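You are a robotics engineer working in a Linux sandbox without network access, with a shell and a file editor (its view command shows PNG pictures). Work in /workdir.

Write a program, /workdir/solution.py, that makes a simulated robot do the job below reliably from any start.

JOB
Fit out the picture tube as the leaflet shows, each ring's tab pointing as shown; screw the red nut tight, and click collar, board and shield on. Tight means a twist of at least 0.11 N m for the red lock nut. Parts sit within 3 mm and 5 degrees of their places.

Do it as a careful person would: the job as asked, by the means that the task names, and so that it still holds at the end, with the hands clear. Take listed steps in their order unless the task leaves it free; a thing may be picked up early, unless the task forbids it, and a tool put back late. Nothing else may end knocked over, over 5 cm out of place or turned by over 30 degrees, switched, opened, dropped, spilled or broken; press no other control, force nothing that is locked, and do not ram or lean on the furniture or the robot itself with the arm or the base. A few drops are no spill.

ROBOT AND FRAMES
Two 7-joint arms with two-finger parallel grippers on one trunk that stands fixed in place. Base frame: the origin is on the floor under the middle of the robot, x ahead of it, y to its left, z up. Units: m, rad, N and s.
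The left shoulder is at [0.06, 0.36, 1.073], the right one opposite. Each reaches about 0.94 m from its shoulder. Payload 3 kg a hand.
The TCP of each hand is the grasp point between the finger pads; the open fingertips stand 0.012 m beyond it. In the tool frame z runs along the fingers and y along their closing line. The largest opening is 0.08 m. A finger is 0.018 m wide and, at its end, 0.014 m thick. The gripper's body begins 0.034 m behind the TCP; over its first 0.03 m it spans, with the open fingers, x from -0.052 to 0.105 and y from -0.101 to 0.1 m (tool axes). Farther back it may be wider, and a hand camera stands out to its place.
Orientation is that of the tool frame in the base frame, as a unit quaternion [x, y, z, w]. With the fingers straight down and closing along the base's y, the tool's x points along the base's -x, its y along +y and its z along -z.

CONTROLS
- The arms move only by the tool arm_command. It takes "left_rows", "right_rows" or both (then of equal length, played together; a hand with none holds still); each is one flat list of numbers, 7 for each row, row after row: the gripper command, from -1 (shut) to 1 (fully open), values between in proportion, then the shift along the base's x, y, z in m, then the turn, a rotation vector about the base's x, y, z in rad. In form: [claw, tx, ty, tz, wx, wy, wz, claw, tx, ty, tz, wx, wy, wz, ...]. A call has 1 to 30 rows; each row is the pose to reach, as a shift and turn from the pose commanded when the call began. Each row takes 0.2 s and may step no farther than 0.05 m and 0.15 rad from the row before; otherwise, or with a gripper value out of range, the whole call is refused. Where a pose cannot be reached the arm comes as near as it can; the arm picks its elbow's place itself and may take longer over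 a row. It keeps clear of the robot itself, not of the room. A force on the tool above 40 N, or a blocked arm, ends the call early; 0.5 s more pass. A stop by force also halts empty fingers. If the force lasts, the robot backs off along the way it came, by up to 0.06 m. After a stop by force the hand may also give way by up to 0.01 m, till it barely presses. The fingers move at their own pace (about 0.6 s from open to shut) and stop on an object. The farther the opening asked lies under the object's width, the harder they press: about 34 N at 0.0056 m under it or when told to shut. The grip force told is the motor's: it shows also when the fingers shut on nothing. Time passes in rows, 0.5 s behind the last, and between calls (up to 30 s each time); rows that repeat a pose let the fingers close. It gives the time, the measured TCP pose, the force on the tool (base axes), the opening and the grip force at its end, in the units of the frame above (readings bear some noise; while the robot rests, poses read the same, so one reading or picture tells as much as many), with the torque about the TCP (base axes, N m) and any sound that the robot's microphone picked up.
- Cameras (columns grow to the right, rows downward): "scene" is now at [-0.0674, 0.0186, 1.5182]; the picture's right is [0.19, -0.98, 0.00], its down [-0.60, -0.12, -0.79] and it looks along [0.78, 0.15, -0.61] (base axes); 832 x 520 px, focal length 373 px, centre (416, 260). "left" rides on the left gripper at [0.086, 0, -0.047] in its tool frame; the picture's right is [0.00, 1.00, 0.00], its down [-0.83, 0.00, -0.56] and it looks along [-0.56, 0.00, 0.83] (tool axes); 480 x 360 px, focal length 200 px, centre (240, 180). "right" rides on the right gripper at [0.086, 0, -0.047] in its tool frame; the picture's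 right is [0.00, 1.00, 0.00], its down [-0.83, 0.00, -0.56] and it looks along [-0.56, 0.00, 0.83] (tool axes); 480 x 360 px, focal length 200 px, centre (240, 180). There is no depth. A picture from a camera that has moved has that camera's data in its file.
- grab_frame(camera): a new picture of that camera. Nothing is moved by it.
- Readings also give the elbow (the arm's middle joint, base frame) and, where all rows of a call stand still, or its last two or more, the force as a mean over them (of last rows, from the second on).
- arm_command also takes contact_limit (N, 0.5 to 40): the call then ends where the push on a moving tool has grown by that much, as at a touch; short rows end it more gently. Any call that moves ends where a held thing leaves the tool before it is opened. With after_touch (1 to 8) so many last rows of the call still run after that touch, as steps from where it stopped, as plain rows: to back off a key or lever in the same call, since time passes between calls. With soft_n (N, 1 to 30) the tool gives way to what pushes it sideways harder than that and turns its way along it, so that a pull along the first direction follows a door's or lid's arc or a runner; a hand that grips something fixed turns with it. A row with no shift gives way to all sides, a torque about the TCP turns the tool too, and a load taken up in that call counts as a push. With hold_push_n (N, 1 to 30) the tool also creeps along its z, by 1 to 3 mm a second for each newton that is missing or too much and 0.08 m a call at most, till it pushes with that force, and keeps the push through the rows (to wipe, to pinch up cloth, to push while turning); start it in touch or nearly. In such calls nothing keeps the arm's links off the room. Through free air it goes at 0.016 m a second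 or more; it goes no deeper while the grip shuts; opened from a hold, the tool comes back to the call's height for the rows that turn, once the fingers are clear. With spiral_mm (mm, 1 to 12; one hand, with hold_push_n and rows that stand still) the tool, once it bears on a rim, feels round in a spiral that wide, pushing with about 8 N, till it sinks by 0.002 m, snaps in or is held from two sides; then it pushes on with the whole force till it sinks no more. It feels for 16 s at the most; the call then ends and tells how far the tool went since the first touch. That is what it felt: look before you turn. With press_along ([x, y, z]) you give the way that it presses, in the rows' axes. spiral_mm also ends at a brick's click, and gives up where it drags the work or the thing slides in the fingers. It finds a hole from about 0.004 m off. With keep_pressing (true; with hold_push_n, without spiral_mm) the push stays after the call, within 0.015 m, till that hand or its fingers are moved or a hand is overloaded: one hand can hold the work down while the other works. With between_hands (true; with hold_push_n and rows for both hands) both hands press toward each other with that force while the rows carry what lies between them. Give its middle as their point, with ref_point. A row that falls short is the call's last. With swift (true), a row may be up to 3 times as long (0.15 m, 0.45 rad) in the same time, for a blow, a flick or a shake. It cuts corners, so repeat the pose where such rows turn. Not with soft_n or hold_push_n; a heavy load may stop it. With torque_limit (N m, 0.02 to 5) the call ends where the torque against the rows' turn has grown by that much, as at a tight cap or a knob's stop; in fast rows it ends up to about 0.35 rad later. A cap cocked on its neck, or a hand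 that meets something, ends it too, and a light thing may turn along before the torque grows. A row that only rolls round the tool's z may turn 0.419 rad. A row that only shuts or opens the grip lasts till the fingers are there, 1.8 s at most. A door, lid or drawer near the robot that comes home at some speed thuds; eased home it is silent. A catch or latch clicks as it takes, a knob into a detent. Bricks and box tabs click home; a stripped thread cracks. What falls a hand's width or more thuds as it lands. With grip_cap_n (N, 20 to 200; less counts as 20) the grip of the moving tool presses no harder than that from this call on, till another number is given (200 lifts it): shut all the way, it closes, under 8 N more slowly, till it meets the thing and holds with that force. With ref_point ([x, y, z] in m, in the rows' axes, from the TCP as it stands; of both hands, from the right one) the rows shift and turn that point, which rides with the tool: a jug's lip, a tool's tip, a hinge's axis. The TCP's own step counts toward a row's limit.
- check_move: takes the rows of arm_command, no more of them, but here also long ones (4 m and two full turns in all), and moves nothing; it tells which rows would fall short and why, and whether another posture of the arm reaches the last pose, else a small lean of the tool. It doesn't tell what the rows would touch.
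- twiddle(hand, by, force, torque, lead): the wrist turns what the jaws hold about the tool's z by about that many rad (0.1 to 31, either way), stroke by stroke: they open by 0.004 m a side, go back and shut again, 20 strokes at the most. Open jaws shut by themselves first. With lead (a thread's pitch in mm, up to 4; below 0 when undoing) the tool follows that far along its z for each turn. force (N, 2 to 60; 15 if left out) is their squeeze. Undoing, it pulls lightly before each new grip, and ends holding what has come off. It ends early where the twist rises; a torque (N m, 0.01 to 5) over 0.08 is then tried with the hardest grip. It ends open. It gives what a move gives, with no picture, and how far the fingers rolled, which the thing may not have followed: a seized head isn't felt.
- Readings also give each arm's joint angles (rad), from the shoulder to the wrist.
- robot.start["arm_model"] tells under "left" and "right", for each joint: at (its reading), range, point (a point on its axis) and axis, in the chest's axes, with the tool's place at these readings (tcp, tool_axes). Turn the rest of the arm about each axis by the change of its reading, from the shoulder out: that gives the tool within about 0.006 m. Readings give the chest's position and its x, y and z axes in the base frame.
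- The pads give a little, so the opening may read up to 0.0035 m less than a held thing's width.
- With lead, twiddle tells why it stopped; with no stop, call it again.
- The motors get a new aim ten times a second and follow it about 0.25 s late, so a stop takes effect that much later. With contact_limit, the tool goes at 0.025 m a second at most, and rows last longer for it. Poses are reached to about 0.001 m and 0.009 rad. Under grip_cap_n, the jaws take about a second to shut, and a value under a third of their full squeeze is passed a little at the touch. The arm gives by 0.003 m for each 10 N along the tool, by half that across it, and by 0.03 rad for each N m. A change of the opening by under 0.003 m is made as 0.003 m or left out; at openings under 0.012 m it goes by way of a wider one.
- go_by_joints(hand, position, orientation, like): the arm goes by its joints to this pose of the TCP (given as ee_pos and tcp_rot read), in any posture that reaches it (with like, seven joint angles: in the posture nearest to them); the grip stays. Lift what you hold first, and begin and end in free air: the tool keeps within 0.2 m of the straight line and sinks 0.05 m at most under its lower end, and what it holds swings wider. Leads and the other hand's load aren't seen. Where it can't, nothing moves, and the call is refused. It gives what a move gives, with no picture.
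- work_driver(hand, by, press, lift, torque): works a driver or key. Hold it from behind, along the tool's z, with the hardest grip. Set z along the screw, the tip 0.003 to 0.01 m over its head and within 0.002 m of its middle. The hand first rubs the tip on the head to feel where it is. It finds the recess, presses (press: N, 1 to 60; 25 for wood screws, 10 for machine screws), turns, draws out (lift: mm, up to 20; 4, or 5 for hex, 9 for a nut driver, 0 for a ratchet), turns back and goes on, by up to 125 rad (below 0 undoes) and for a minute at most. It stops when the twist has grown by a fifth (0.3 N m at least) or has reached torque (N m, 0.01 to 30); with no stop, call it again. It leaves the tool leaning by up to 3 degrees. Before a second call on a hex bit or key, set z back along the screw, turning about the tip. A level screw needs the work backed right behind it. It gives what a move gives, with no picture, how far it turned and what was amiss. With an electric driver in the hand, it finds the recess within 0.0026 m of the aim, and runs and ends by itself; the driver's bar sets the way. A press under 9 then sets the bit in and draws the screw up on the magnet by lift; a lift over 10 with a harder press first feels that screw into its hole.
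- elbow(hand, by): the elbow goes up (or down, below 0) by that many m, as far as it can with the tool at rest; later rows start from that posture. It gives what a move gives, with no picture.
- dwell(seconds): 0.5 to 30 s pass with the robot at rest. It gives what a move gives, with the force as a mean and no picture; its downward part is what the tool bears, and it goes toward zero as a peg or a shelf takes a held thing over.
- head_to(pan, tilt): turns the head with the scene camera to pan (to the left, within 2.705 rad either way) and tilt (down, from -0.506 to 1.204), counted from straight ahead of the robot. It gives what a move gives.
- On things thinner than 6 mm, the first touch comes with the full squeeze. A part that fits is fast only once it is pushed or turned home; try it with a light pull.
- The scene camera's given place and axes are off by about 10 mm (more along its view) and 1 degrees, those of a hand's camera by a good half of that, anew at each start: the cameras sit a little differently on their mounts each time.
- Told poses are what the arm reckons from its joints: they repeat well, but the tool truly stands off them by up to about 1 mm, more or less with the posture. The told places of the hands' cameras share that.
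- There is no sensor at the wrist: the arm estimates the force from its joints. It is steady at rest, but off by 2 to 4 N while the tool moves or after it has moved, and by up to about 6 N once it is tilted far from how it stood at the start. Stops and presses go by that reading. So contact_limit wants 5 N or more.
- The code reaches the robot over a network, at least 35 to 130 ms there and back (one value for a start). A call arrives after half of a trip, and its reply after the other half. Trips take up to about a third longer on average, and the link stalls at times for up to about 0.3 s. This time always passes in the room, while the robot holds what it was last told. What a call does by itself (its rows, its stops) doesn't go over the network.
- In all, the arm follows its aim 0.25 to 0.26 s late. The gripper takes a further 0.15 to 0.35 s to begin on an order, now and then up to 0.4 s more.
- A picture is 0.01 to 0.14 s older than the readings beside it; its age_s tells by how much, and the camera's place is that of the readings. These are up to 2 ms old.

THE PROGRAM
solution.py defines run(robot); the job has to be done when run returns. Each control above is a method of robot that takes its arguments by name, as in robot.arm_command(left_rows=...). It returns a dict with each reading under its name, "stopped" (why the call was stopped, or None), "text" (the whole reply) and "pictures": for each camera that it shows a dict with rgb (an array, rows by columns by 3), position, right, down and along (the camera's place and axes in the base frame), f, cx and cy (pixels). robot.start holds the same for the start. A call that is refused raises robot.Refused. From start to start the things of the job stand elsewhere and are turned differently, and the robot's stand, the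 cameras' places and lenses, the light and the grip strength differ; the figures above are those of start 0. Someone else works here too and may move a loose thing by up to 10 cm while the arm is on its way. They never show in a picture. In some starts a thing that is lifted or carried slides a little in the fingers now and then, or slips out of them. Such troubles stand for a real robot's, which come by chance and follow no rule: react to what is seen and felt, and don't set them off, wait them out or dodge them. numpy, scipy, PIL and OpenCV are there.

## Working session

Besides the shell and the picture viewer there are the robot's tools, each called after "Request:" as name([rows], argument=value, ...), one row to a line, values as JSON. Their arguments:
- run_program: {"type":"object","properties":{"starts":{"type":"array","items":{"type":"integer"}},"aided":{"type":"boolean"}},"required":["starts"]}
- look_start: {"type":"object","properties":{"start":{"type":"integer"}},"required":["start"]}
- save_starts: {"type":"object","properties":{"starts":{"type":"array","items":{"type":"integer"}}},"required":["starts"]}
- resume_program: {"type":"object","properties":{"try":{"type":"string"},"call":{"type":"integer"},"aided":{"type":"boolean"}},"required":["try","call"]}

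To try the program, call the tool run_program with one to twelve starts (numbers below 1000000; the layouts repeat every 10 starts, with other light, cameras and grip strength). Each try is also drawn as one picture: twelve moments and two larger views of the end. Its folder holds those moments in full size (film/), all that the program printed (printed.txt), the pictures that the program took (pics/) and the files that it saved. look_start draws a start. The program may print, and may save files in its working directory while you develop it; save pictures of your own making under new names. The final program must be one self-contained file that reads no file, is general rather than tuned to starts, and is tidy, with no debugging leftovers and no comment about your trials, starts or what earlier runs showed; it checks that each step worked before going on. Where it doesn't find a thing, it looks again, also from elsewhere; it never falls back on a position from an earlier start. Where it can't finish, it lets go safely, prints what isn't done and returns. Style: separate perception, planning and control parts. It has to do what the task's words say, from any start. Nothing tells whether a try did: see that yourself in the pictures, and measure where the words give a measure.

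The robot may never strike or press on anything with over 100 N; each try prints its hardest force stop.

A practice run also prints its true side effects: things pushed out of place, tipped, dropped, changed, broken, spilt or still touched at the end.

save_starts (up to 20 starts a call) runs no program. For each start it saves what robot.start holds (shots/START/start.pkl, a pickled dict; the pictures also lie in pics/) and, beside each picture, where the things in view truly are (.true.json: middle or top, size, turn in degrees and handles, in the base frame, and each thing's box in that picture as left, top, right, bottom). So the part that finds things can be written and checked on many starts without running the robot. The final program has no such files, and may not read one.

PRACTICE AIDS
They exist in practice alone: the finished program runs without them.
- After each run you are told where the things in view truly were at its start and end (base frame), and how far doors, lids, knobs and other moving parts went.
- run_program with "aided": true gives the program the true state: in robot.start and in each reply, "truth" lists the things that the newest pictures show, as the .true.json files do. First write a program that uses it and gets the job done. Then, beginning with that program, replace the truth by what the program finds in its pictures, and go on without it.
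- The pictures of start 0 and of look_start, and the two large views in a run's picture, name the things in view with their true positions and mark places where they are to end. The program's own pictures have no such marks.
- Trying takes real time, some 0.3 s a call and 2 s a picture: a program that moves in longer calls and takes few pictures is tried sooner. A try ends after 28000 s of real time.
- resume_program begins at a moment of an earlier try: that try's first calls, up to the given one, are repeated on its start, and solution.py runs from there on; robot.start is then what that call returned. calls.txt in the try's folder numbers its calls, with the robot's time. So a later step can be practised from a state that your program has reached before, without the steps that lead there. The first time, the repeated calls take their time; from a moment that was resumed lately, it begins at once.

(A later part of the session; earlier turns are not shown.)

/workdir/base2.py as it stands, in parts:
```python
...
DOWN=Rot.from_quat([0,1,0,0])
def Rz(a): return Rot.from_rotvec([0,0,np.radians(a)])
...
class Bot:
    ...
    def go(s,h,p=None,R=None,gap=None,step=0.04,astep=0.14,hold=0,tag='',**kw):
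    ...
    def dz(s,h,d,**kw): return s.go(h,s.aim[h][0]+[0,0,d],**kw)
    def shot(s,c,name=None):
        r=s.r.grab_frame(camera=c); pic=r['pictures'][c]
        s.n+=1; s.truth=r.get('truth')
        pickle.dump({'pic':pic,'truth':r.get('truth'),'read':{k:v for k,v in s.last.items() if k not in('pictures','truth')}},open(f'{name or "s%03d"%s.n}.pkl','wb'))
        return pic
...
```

View /workdir/runs/009_start1/film.png

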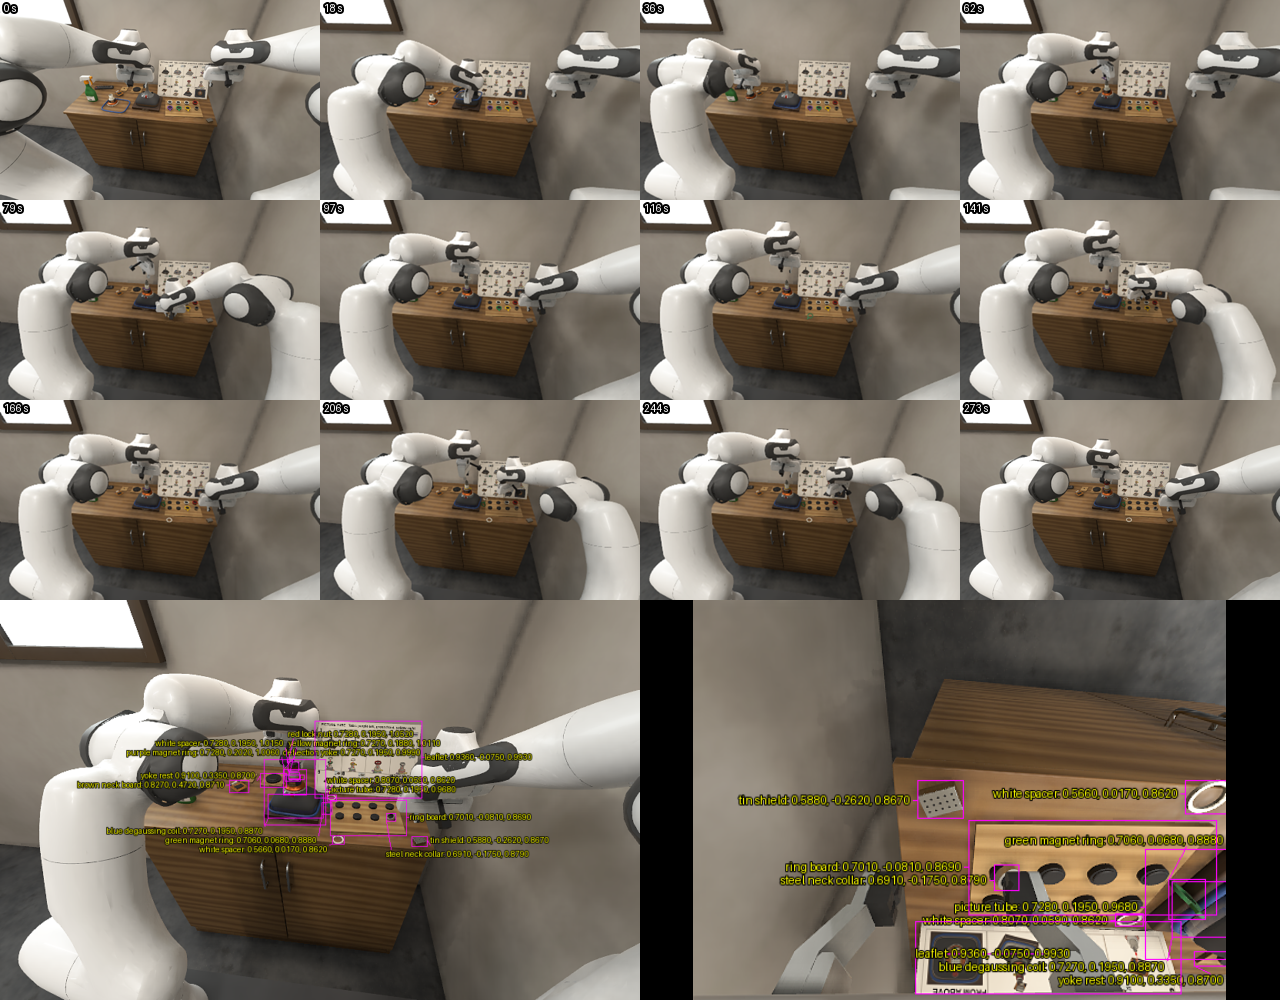

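```bash
cd /workdir
cat > exp.py <<'E'
def run(robot):
    b=Bot(robot); L='left'; Rr='right'
    N=np.array([0.7277,0.195,0.86]); ty=-94
    spot=np.array([0.634,-0.005,0.868])
    def find(name,near):
        return min((t for t in b.truth if name in t['name']),key=lambda t:np.linalg.norm(np.array(t['centre'])[:2]-near[:2]))
    def tell(name,near):
        t=find(name,np.array(near)); print('   T',t['name'],t['centre'],t['yaw'],t['tilt'],t['foot_top_z']); return t
    def relay(name,c,w):
        Rg=Rz(4+35)*DOWN
        b.go(Rr,[c[0],c[1],0.96],Rg,gap=w+0.01); b.go(Rr,[c[0],c[1],0.90],Rg); b.go(Rr,[c[0],c[1],0.8875],Rg,step=0.005)
        b.go(Rr,gap=0,hold=1); b.dz(Rr,0.025,step=0.01)
        b.go(Rr,spot+[0,0,0.045],Rz(4)*DOWN)
        b.go(Rr,spot+[0,0,0.005],contact_limit=6,step=0.005); b.go(Rr,gap=w+0.01,hold=1); b.dz(Rr,0.06); b.go(Rr,[0.55,-0.25,1.0])
    def fetch(name,w):
        b.go(L,[0.6,0.05,1.12],DOWN,gap=w+0.012); b.go(L,spot+[0,0,0.04],Rz(4)*DOWN); b.shot(L,name+'_flat'); t=tell(name,spot)
        c=np.array(t['centre'])
        b.go(L,[c[0],c[1],0.872],contact_limit=6,step=0.005); b.dz(L,0.0004)
        b.go(L,gap=0,hold=1,tag='grip'); b.dz(L,0.03,step=0.01); b.go(L,[0.6,0.05,1.10])
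    def direct(name,c,w,dy):
        Rg=Rz(4+dy)*DOWN
        b.go(L,[0.68,0.03,1.1],Rg,gap=w+0.01); b.go(L,[c[0],c[1],0.92],Rg); b.go(L,[c[0],c[1],0.8875],Rg,step=0.01)
        b.go(L,gap=0,hold=1,tag='grip'); b.dz(L,0.025,step=0.01); b.go(L,[0.68,0.03,1.10])
    def stack(name,w,yaw,release=True):
        b.go(L,[N[0],N[1],1.10],Rz(yaw)*DOWN,step=0.025); b.shot(L,name+'_over'); tell(name,N)
        b.go(L,[N[0],N[1],1.0432],contact_limit=6,step=0.005,tag='down')
        if release:
            b.go(L,gap=w+0.012,hold=1); b.dz(L,0.06); b.shot(L,name+'_done'); tell(name,N)
    o=np.array([0.0073,0.0005,0])
    direct('spacer',[0.747,0.021],0.038,35); stack('spacer',0.038,-4)
    direct('green',np.array([0.677,-0.051,0])+o,0.042,0); stack('green',0.042,-4)
    relay('spacer',[0.752,-0.045],0.038); fetch('spacer',0.038); stack('spacer',0.038,-4)
    direct('yellow',np.array([0.681,-0.117,0])+o,0.042,0); stack('yellow',0.042,86)
    relay('spacer',[0.756,-0.112],0.038); fetch('spacer',0.038); stack('spacer',0.038,-4)
    relay('nut',[0.761,-0.179],0.04); fetch('nut',0.04); stack('nut',0.04,-4,False)
    b.shot(L,'nut_low'); tell('nut',N)
E
cat base2.py exp.py > solution.py
```

```text
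(no output)
```

Request:
resume_program(try="008_start1", call=51, aided=true)

```text
start 1: the program ran to its end; ended at 221 s after 106 calls; force stops 0; side effects: pt lock is still touched; picture: runs/010_start1/film.png
truly, at the start (base frame, m): picture tube middle [0.728, 0.195, 0.968], turned -94.0 degrees; blue degaussing coil middle [0.674, 0.44, 0.865], turned 84.0 degrees; deflection yoke middle [0.704, 0.483, 0.898], turned -58.0 degrees; purple magnet ring middle [0.672, 0.016, 0.878], turned -86.0 degrees; white spacer middle [0.747, 0.021, 0.878], turned -86.0 degrees; green magnet ring middle [0.677, -0.051, 0.878], turned -86.0 degrees; white spacer middle [0.752, -0.045, 0.878], turned -86.0 degrees; yellow magnet ring middle [0.681, -0.117, 0.878], turned -86.0 degrees; white spacer middle [0.756, -0.112, 0.878], turned -86.0 degrees; red lock nut middle [0.761, -0.179, 0.88], turned 4.0 degrees; steel neck collar middle [0.693, -0.183, 0.88], turned 4.0 degrees; brown neck board middle [0.827, 0.472, 0.871], turned 143.0 degrees; tin shield middle [0.588, -0.262, 0.867], turned -68.0 degrees; ring board middle [0.699, -0.082, 0.869], turned -86.0 degrees; leaflet middle [0.936, -0.075, 0.993], turned -90.0 degrees
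truly, at the end (base frame, m): picture tube middle [0.728, 0.195, 0.968], turned -94.0 degrees; blue degaussing coil middle [0.727, 0.195, 0.887], turned 85.0 degrees; deflection yoke middle [0.728, 0.195, 0.999], turned -95.0 degrees; purple magnet ring middle [0.729, 0.202, 1.006], turned 175.0 degrees; green magnet ring middle [0.721, 0.196, 1.015], turned -95.0 degrees; white spacer middle [0.728, 0.195, 1.019], turned -130.0 degrees; yellow magnet ring middle [0.728, 0.188, 1.023], turned -5.0 degrees; white spacer middle [0.729, 0.195, 1.027], turned -147.0 degrees; red lock nut middle [0.728, 0.195, 1.038], turned -39.0 degrees; steel neck collar middle [0.693, -0.183, 0.88], turned 4.0 degrees; brown neck board middle [0.827, 0.472, 0.871], turned 143.0 degrees; tin shield middle [0.588, -0.262, 0.867], turned -68.0 degrees; ring board middle [0.699, -0.083, 0.869], turned -86.0 degrees; yoke rest middle [0.91, 0.335, 0.87], turned -90.0 degrees; leaflet middle [0.936, -0.075, 0.993], turned -90.0 degrees; board rest middle [0.91, 0.455, 0.868], turned -90.0 degrees
truly, parts that move: right door of the cupboard turns from 0 (shut) to 110 (open) degrees: 0 at the start, 0 to 0 on the way, 0 at the end
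 [0.728, 0.195, 1.01] -139.0 0 [1.008, 1.012]
l down err[-0.4  0.5  0.2] [0.7273 0.1955 1.0434] F [-0.1, -0.2, -0.3] gap 0.0376 37.4 []
   T white spacer [0.727, 0.196, 1.01] -139.0 0 [1.008, 1.012]
l grip err[-0.6  0.5  0.1] [ 0.6877 -0.116   0.8876] F [0.6, 1.3, -0.8] gap 0.0413 37.0 []
   T yellow magnet ring [0.727, 0.189, 1.091] -5.0 0 [1.088, 1.093]
l down err[-0.4 -0.1 -0.4] [0.7273 0.1949 1.0428] F [1.0, 1.9, 2.9] gap 0.0413 37.0 []
   T yellow magnet ring [0.727, 0.189, 1.023] -4.0 0 [1.021, 1.025]
r  err[1.  0.2 7.3] [ 0.635  -0.0048  0.8803] F [-0.4, -1.8, 3.2] gap 0.0376 37.1 ["stopped in row 9 (right hand): the force on the tool changed by as much as was asked; the commanded pose now lies on the row's line, as far along as t"]
   T white spacer [0.634, -0.005, 0.87] -121.0 0 [0.868, 0.872]
l  err[-0.3  0.4  8.7] [ 0.6337 -0.0046  0.8807] F [1.3, 0.7, 3.1] gap 0.0503 0.1 ["stopped in row 8 (left hand): the force on the tool changed by as much as was asked; the commanded pose now lies on the row's line, as far along as th"]
l grip err[-0.2 -0.2 -0.2] [ 0.6335 -0.0048  0.8809] F [0.9, 0.4, 2.2] gap 0.0378 37.2 []
   T white spacer [0.728, 0.194, 1.091] -147.0 4 [1.087, 1.094]
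l down err[-0.2  0.   6.9] [0.7275 0.195  1.0501] F [-1.4, 0.4, 1.3] gap 0.0378 37.0 ["stopped in row 12 (left hand): the force on the tool changed by as much as was asked; the commanded pose now lies on the row's line, as far along as t"]
   T white spacer [0.728, 0.195, 1.01] -140.0 0 [1.008, 1.012]
r  err[-0.5  0.1  7.5] [ 0.6335 -0.0049  0.8805] F [2.3, -0.7, 2.6] gap 0.039 36.9 ["stopped in row 9 (right hand): the force on the tool changed by as much as was asked; the commanded pose now lies on the row's line, as far along as t"]
   T red lock nut [0.633, -0.005, 0.872] -31.0 0 [0.868, 0.877]
l  err[-0.1 -0.3  8.7] [ 0.6329 -0.0053  0.8807] F [-0.3, 1.0, 4.0] gap 0.0528 0.0 ["stopped in row 8 (left hand): the force on the tool changed by as much as was asked; the commanded pose now lies on the row's line, as far along as th"]
l grip err[ 0.1  0.1 -0.4] [ 0.633  -0.0052  0.8807] F [-0.6, 0.9, 2.8] gap 0.039 37.3 []
   T red lock nut [0.728, 0.195, 1.092] -39.0 0 [1.088, 1.097]
l down err[0.2 0.  2.9] [0.7279 0.195  1.0461] F [0.4, -0.7, 1.3] gap 0.039 37.0 ["stopped in row 12 (left hand): the force on the tool changed by as much as was asked; the commanded pose now lies on the row's line, as far along as t"]
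   T red lock nut [0.728, 0.195, 1.038] -39.0 0 [1.034, 1.043]
```

```bash
cd /workdir; cut -c1-130 runs/010_start1/printed.txt | head -22; tail -2 runs/010_start1/calls.txt
```

```text
l grip err[0.  0.3 0.4] [0.747  0.0213 0.8879] F [1.4, -0.8, 1.4] gap 0.0376 37.1 []
   T white spacer [0.728, 0.195, 1.09] -129.0 0 [1.088, 1.092]
l down err[0.2 0.  0.5] [0.7279 0.195  1.0437] F [-0.4, -0.1, 3.5] gap 0.0374 35.3 []
   T white spacer [0.728, 0.195, 1.01] -139.0 0 [1.008, 1.012]
l grip err[ 0.2 -0.  -0.1] [ 0.6845 -0.0505  0.8874] F [0.1, 0.1, 2.4] gap 0.0413 36.9 []
   T green magnet ring [0.72, 0.195, 1.091] -94.0 0 [1.089, 1.093]
l down err[ 0.4 -0.2  0. ] [0.7281 0.1948 1.0432] F [1.7, -0.9, 0.7] gap 0.0413 36.5 []
   T green magnet ring [0.72, 0.196, 1.015] -94.0 0 [1.012, 1.017]
r  err[-0.6  0.   7.4] [ 0.6334 -0.005   0.8804] F [-0.3, -0.5, 0.8] gap 0.0376 37.2 ["stopped in row 9 (right hand): the force on
   T white spacer [0.633, -0.005, 0.87] -121.0 0 [0.868, 0.872]
l  err[ 0.7 -0.3  8.3] [ 0.6337 -0.0053  0.8803] F [1.5, 0.6, 1.0] gap 0.0503 0.1 ["stopped in row 8 (left hand): the force on the
l grip err[-0.2 -0.2 -0.3] [ 0.6335 -0.0055  0.8804] F [0.6, 0.6, 0.4] gap 0.0376 37.1 []
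   T white spacer [0.728, 0.195, 1.01] -139.0 0 [1.008, 1.012]
l down err[-0.4  0.5  0.2] [0.7273 0.1955 1.0434] F [-0.1, -0.2, -0.3] gap 0.0376 37.4 []
   T white spacer [0.727, 0.196, 1.01] -139.0 0 [1.008, 1.012]
l grip err[-0.6  0.5  0.1] [ 0.6877 -0.116   0.8876] F [0.6, 1.3, -0.8] gap 0.0413 37.0 []
   T yellow magnet ring [0.727, 0.189, 1.091] -5.0 0 [1.088, 1.093]
l down err[-0.4 -0.1 -0.4] [0.7273 0.1949 1.0428] F [1.0, 1.9, 2.9] gap 0.0413 37.0 []
   T yellow magnet ring [0.727, 0.189, 1.023] -4.0 0 [1.021, 1.025]
r  err[1.  0.2 7.3] [ 0.635  -0.0048  0.8803] F [-0.4, -1.8, 3.2] gap 0.0376 37.1 ["stopped in row 9 (right hand): the force on th
   T white spacer [0.634, -0.005, 0.87] -121.0 0 [0.868, 0.872]
l  err[-0.3  0.4  8.7] [ 0.6337 -0.0046  0.8807] F [1.3, 0.7, 3.1] gap 0.0503 0.1 ["stopped in row 8 (left hand): the force on the
156 220.9 s arm_command
157 220.9 s grab_frame
```

```bash
cd /workdir && ls && cat base2.py && cat exp.py
```

```text
ba.py
base.py
base2.py
cal.pkl
cal004.pkl
exp.py
kin.py
pics
runs
shots
solution.py
start0
t.py
tools.py
v
import numpy as np, cv2, pickle
from scipy.spatial.transform import Rotation as Rot
DOWN=Rot.from_quat([0,1,0,0])
def Rz(a): return Rot.from_rotvec([0,0,np.radians(a)])
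def Ry(a): return Rot.from_rotvec([0,np.radians(a),0])
def Rx(a): return Rot.from_rotvec([np.radians(a),0,0])
class Bot:
    def __init__(s,robot):
        s.r=robot; s.last=robot.start; s.gap={h:min(0.08,robot.start[h+'_finger_gap']) if robot.start[h+'_grip_force']<5 else 0 for h in('left','right')}; s.n=0
        s.aim={h:s.pose(h) for h in ('left','right')}
    def pose(s,h): return np.array(s.last[h+'_ee_pos']),Rot.from_quat(s.last[h+'_tcp_rot'])
    def say(s,h,tag):
        L=s.last; p,R=s.pose(h)
        extra=[l for l in L['text'].split('\n') if not l.startswith(('left_','right_','time','chest','head','left joints','right joints'))]
        print(h[0],tag,np.round(p,4),'F',L[h+'_contact_force'],'gap',L[h+'_finger_gap'],L[h+'_grip_force'],[e[:150] for e in extra])
    def go(s,h,p=None,R=None,gap=None,step=0.04,astep=0.14,hold=0,tag='',**kw):
        if gap is not None: s.gap[h]=gap
        p0,R0=s.aim[h]
        if p is None: p=p0
        if R is None: R=R0
        p=np.array(p,float)
        while True:
            p0,R0=s.aim[h]
            d=p-p0; w=(R*R0.inv()).as_rotvec()
            n=max(1,int(np.ceil(max(np.linalg.norm(d)/step,np.linalg.norm(w)/astep))))
            rows=[[s.gap[h]/0.04-1,*(d*min(k,n)/n),*(w*min(k,n)/n)] for k in range(1,n+1+hold)][:30]
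            s.last=s.r.arm_command(**{h+'_rows':[float(x) for r in rows for x in r]},**kw)
            s.aim[h]=(p0+rows[-1][1:4],Rot.from_rotvec(rows[-1][4:])*R0)
            p1,R1=s.pose(h)
            if s.last['stopped'] or np.linalg.norm(p1-s.aim[h][0])>0.003 or 'hold_push_n' in kw:
                s.aim[h]=(p1,R1 if (R1*s.aim[h][1].inv()).magnitude()>0.02 else s.aim[h][1]); break
            if n<=30: break
        if tag or s.last['stopped'] or np.linalg.norm(p1-p)>0.003: s.say(h,tag+' err'+str(np.round(1000*(p1-p),1)))
        return s.last
    def dz(s,h,d,**kw): return s.go(h,s.aim[h][0]+[0,0,d],**kw)
    def shot(s,c,name=None):
        r=s.r.grab_frame(camera=c); pic=r['pictures'][c]
        s.n+=1; s.truth=r.get('truth')
        pickle.dump({'pic':pic,'truth':r.get('truth'),'read':{k:v for k,v in s.last.items() if k not in('pictures','truth')}},open(f'{name or "s%03d"%s.n}.pkl','wb'))
        return pic
    def tell(s,name):
        for t in s.truth or []:
            if name in t['name']: print('   T',t['name'],t['centre'],t['yaw'],t['tilt'],t['foot_top_z'])
CAM=np.array([0.086,0,-0.047]); ALONG=np.array([-0.5625,0,0.8268])
def view_pose(target,dist,R):
    return np.array(target)-R.apply(ALONG*dist+CAM)
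def run(robot):
    b=Bot(robot); L='left'; Rr='right'
    N=np.array([0.7277,0.195,0.86]); ty=-94
    spot=np.array([0.634,-0.005,0.868])
    def find(name,near):
        return min((t for t in b.truth if name in t['name']),key=lambda t:np.linalg.norm(np.array(t['centre'])[:2]-near[:2]))
    def tell(name,near):
        t=find(name,np.array(near)); print('   T',t['name'],t['centre'],t['yaw'],t['tilt'],t['foot_top_z']); return t
    def relay(name,c,w):
        Rg=Rz(4+35)*DOWN
        b.go(Rr,[c[0],c[1],0.96],Rg,gap=w+0.01); b.go(Rr,[c[0],c[1],0.90],Rg); b.go(Rr,[c[0],c[1],0.8875],Rg,step=0.005)
        b.go(Rr,gap=0,hold=1); b.dz(Rr,0.025,step=0.01)
        b.go(Rr,spot+[0,0,0.045],Rz(4)*DOWN)
        b.go(Rr,spot+[0,0,0.005],contact_limit=6,step=0.005); b.go(Rr,gap=w+0.01,hold=1); b.dz(Rr,0.06); b.go(Rr,[0.55,-0.25,1.0])
    def fetch(name,w):
        b.go(L,[0.6,0.05,1.12],DOWN,gap=w+0.012); b.go(L,spot+[0,0,0.04],Rz(4)*DOWN); b.shot(L,name+'_flat'); t=tell(name,spot)
        c=np.array(t['centre'])
        b.go(L,[c[0],c[1],0.872],contact_limit=6,step=0.005); b.dz(L,0.0004)
        b.go(L,gap=0,hold=1,tag='grip'); b.dz(L,0.03,step=0.01); b.go(L,[0.6,0.05,1.10])
    def direct(name,c,w,dy):
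        Rg=Rz(4+dy)*DOWN
        b.go(L,[0.68,0.03,1.1],Rg,gap=w+0.01); b.go(L,[c[0],c[1],0.92],Rg); b.go(L,[c[0],c[1],0.8875],Rg,step=0.01)
        b.go(L,gap=0,hold=1,tag='grip'); b.dz(L,0.025,step=0.01); b.go(L,[0.68,0.03,1.10])
    def stack(name,w,yaw,release=True):
        b.go(L,[N[0],N[1],1.10],Rz(yaw)*DOWN,step=0.025); b.shot(L,name+'_over'); tell(name,N)
        b.go(L,[N[0],N[1],1.0432],contact_limit=6,step=0.005,tag='down')
        if release:
            b.go(L,gap=w+0.012,hold=1); b.dz(L,0.06); b.shot(L,name+'_done'); tell(name,N)
    o=np.array([0.0073,0.0005,0])
    direct('spacer',[0.747,0.021],0.038,35); stack('spacer',0.038,-4)
    direct('green',np.array([0.677,-0.051,0])+o,0.042,0); stack('green',0.042,-4)
    relay('spacer',[0.752,-0.045],0.038); fetch('spacer',0.038); stack('spacer',0.038,-4)
    direct('yellow',np.array([0.681,-0.117,0])+o,0.042,0); stack('yellow',0.042,86)
    relay('spacer',[0.756,-0.112],0.038); fetch('spacer',0.038); stack('spacer',0.038,-4)
    relay('nut',[0.761,-0.179],0.04); fetch('nut',0.04); stack('nut',0.04,-4,False)
    b.shot(L,'nut_low'); tell('nut',N)
```

```bash
cd /workdir && cat tools.py && cat kin.py && cat ba.py && ls runs runs/010_start1 | head -80 && ls start0/pics shots/0 shots/0/pics
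```

```text
import pickle, json, numpy as np, cv2
from PIL import Image
def load(s):
    return pickle.load(open(f'/workdir/shots/{s}/start.pkl','rb'))
def truth(s):
    out=[]
    seen=set()
    for c in ('scene','left','right'):
        for t in json.load(open(f'/workdir/shots/{s}/pics/000_{c}.true.json'))['things']:
            k=(t['name'],tuple(t['centre']))
            if k not in seen:
                seen.add(k); out.append(t)
    return out
def grid(ims,nc):
    h=max(i.shape[0] for i in ims); w=max(i.shape[1] for i in ims)
    nr=(len(ims)+nc-1)//nc
    G=np.zeros((nr*h,nc*w,3),np.uint8)
    for k,i in enumerate(ims):
        if i.ndim==2: i=np.dstack([i]*3)
        G[(k//nc)*h:(k//nc)*h+i.shape[0],(k%nc)*w:(k%nc)*w+i.shape[1]]=i
    return G
def save(n,im): Image.fromarray(np.asarray(im).astype(np.uint8)).save(f'/workdir/v/{n}.png')
def up(im,k): return cv2.resize(im,None,fx=k,fy=k,interpolation=cv2.INTER_CUBIC)
def pk(run,n):
    import glob
    d=glob.glob(f'/workdir/runs/{run}*')[0] if not str(run).startswith('/') else run
    return pickle.load(open(f'{d}/{n}.pkl','rb'))
def rect(pic,o,ex,ey,w,h,res):
    # sample plane o+ u*ex + v*ey, u in [0,w], v in [0,h]
    u,v=np.meshgrid(np.arange(int(w/res))*res,np.arange(int(h/res))*res)
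    P=np.array(o)+u[...,None]*np.array(ex)+v[...,None]*np.array(ey)-pic['position']
    z=P@pic['along']
    x=pic['cx']+pic['f']*(P@pic['right'])/z-0.5; y=pic['cy']+pic['f']*(P@pic['down'])/z-0.5
    return cv2.remap(pic['rgb'],x.astype(np.float32),y.astype(np.float32),cv2.INTER_CUBIC)
def ray(pic,u,v):
    d=pic['along']+(u+0.5-pic['cx'])/pic['f']*pic['right']+(v+0.5-pic['cy'])/pic['f']*pic['down']
    return d/np.linalg.norm(d)
def tri(obs):
    A=np.zeros((3,3)); b=np.zeros(3)
    for pic,u,v in obs:
        d=ray(pic,u,v); M=np.eye(3)-np.outer(d,d); A+=M; b+=M@pic['position']
    return np.linalg.solve(A,b)
def proj(pic,P):
    P=np.asarray(P,float)-pic['position']; z=P@pic['along']
    return np.stack([pic['cx']+pic['f']*(P@pic['right'])/z-0.5,pic['cy']+pic['f']*(P@pic['down'])/z-0.5],-1)
def ruled(pic,c,ex,ey,w,h,res=0.0002,lab=(0,0),step=0.01,gain=1.0):
    "view of the plane through c; ex right, ey up; ticks in mm"
    ex=np.array(ex,float); ey=np.array(ey,float)
    im=rect(pic,np.array(c)-ex*w/2+ey*h/2,ex,-ey,w,h,res)
    im=(255*(im/255.)**(1/gain)).astype(np.uint8).copy()
    H,W=im.shape[:2]
    xs=np.arange(np.ceil((lab[0]-w/2)/step),(lab[0]+w/2)/step)*step; ys=np.arange(np.ceil((lab[1]-h/2)/step),(lab[1]+h/2)/step)*step
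    for x in xs:
        u=int(round((x-lab[0]+w/2)/res)); cv2.putText(im,'%d'%round(x*1000),(u-8,12),0,0.38,(0,255,255),1)
        for y in ys:
            v=int(round((lab[1]+h/2-y)/res)); cv2.line(im,(u-2,v),(u+2,v),(0,255,255),1); cv2.line(im,(u,v-2),(u,v+2),(0,255,255),1)
    for y in ys:
        v=int(round((lab[1]+h/2-y)/res)); cv2.putText(im,'%d'%round(y*1000),(0,v+4),0,0.38,(0,255,255),1)
    return im
def side(pic,c,w,h,res=0.0002,z0=0.86,**k):
    d=np.array(c)-pic['position']; d[2]=0; d/=np.linalg.norm(d)
    return ruled(pic,c,[d[1],-d[0],0],[0,0,1],w,h,res,lab=(0,c[2]-z0),**k)
def top(pic,c,w,h,res=0.0002,yaw=-90,**k):
    a=np.radians(yaw)
    return ruled(pic,c,[np.cos(a),np.sin(a),0],[-np.sin(a),np.cos(a),0],w,h,res,**k)
import numpy as np
from scipy.spatial.transform import Rotation as Rot
def fk(m,q,chest=np.array([0,0,1.073])):
    R=np.eye(3); t=np.zeros(3); pts=[]; axs=[]
    for a,p,d in zip(m['axis'],m['point'],np.array(q)-m['at']):
        a=np.array(a)/np.linalg.norm(a); p=np.array(p)
        pts.append(R@p+t+chest); axs.append(R@a)
        Q=Rot.from_rotvec(a*d).as_matrix()
        t=t+R@(p-Q@p); R=R@Q
    return R@m['tcp']+t+chest, R@np.array(m['tool_axes']).T, np.array(pts), np.array(axs)
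from tools import *
import glob
from scipy.optimize import least_squares
from scipy.spatial.transform import Rotation as Rot
from scipy.sparse import lil_matrix
def axes(p): return np.array([p['right'],p['down'],p['along']]).T
def tracks(pics,tol=12):
    s=cv2.SIFT_create(contrastThreshold=0.02)
    F=[]
    for p in pics:
        g=cv2.cvtColor(p['rgb'],cv2.COLOR_RGB2GRAY)
        m=np.full(g.shape,255,np.uint8); m[345:]=0; m[240:,40:185]=0; m[240:,295:440]=0
        k,d=s.detectAndCompute(g,m); F.append((np.array([x.pt for x in k])-0.25,d))
    par={}
    def find(a):
        while par.setdefault(a,a)!=a: a=par[a]
        return a
    for i in range(len(pics)):
        for j in range(i):
            for x,y in cv2.BFMatcher().knnMatch(F[i][1],F[j][1],k=2):
                if x.distance<0.7*y.distance:
                    o=[(pics[i],*F[i][0][x.queryIdx]),(pics[j],*F[j][0][x.trainIdx])]
                    if np.linalg.norm(pics[i]['position']-pics[j]['position'])<0.02: continue
                    P=tri(o)
                    if all((P-p['position'])@p['along']>0.05 and np.linalg.norm(proj(p,P)-[u,v])<tol for p,u,v in o) and np.linalg.norm(P)<3:
                        par[find((i,x.queryIdx))]=find((j,x.trainIdx))
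    T={}
    for a in list(par): T.setdefault(find(a),[]).append(a)
    out=[]
    for t in T.values():
        if len(t)>=3 and len({i for i,_ in t})==len(t):
            out.append([(i,*F[i][0][k]) for i,k in t])
    return out
def adjust(pics,T,sp=0.0005,sr=0.001,intr=False):
    n=len(pics); P0=np.array([tri([(pics[i],u,v) for i,u,v in t]) for t in T])
    ci=np.array([i for t in T for i,_,_ in t]); pi=np.array([k for k,t in enumerate(T) for _ in t]); uv=np.array([(u,v) for t in T for _,u,v in t])
    A=np.array([Rot.from_matrix(axes(p)).as_matrix() for p in pics]); C=np.array([p['position'] for p in pics])
    def cams(x):
        d=x[10:10+6*n].reshape(n,6)
        A1=Rot.from_rotvec(d[:,3:]).as_matrix()@A
        return A1@Rot.from_rotvec(x[3:6]).as_matrix(), C+d[:,:3]+A1@x[:3]
    def res(x):
        A1,C1=cams(x); P=x[10+6*n:].reshape(-1,3)
        q=np.einsum('nji,nj->ni',A1[ci],P[pi]-C1[ci]); w=q[:,:2]/q[:,2:]
        w=w*(1+x[7]*(w**2).sum(1,keepdims=True))*pics[0]['f']*(1+x[6])+[239.5+100*x[8],179.5+100*x[9]]
        d=x[10:10+6*n].reshape(n,6)
        r=(w-uv); m=np.linalg.norm(r,axis=1,keepdims=True)+1e-9
        r=r/m*np.sqrt(np.log1p((m/0.5)**2))*0.5/0.3
        return np.r_[r.ravel(),(d/([sp]*3+[sr]*3)).ravel(),x[6:10]*(1 if intr else 1e5)]
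    x=np.r_[np.zeros(10+6*n),P0.ravel()]
    S=lil_matrix((2*len(ci)+6*n+4,len(x)),dtype=int)
    for k in range(len(ci)):
        S[2*k:2*k+2,:10]=1; S[2*k:2*k+2,10+6*ci[k]:16+6*ci[k]]=1; S[2*k:2*k+2,10+6*n+3*pi[k]:13+6*n+3*pi[k]]=1
    for k in range(6*n): S[2*len(ci)+k,10+k]=1
    for k in range(4): S[2*len(ci)+6*n+k,6+k]=1
    from scipy.optimize._numdiff import approx_derivative,group_columns
    from scipy.sparse.linalg import spsolve
    import scipy.sparse as sp_
    g=group_columns(S); lam=1e-3; r=res(x)
    for it in range(60):
        J=approx_derivative(res,x,method='2-point',sparsity=(S,g),abs_step=1e-7); H=(J.T@J).tocsc()
        while lam<1e5:
            dx=spsolve(H+lam*sp_.diags(H.diagonal()+1e-6),-J.T@r); r1=res(x+dx)
            if r1@r1<r@r: x=x+dx; r=r1; lam/=5; break
            lam*=5
    e=np.linalg.norm(r[:2*len(ci)].reshape(-1,2),axis=1)*0.3
    print('tracks',len(T),'obs',len(ci),'median',np.median(e).round(3),'he mm',(x[:3]*1000).round(2),'deg',np.degrees(x[3:6]).round(3),'intr',x[6:10].round(4))
    d=x[10:10+6*n].reshape(n,6); print('pose rms mm',(d[:,:3].std(0)*1000).round(2),'mrad',(d[:,3:].std(0)*1000).round(2))
    A1,C1=cams(x)
    return [dict(p,position=c,right=a[:,0],down=a[:,1],along=a[:,2]) for p,a,c in zip(pics,A1,C1)],x
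if __name__=='__main__':
    out={}
    for names in ([f'tube{k}' for k in (0,2,3,4,5)]+[f'tubelow{k}' for k in range(3)]+[f'yoke{k}' for k in range(5)]+[f'board{k}' for k in range(4)],
                  ['l00','l12','l13','l22','l23']+[f'ring{k}' for k in (0,2)]+[f'nut{k}' for k in range(3)]+[f'shield{k}' for k in range(4)]):
        pics=[pk('004',n)['pic'] for n in names]
        T=tracks(pics)
        adjust(pics,T,intr=True)
        adjust(pics,T,sp=0.00005,sr=0.0001)
        c,x=adjust(pics,T)
        out.update(zip(names,c))
    pickle.dump(out,open('cal004.pkl','wb'))
runs:
002_start4
003_start1
004_start1
005_start1
006_start1
007_start1
008_start1
009_start1
010_start1

runs/010_start1:
calls.txt
film
film.png
green_done.pkl
green_over.pkl
nut_flat.pkl
nut_low.pkl
nut_over.pkl
pics
printed.txt
solution.py
spacer_done.pkl
spacer_flat.pkl
spacer_over.pkl
yellow_done.pkl
yellow_over.pkl
shots/0:
pics
start.pkl

shots/0/pics:
000_left.json
000_left.png
000_left.true.json
000_right.json
000_right.png
000_right.true.json
000_scene.json
000_scene.png
000_scene.true.json

start0/pics:
000_left.json
000_left.png
000_right.json
000_right.png
000_scene.json
000_scene.png
```

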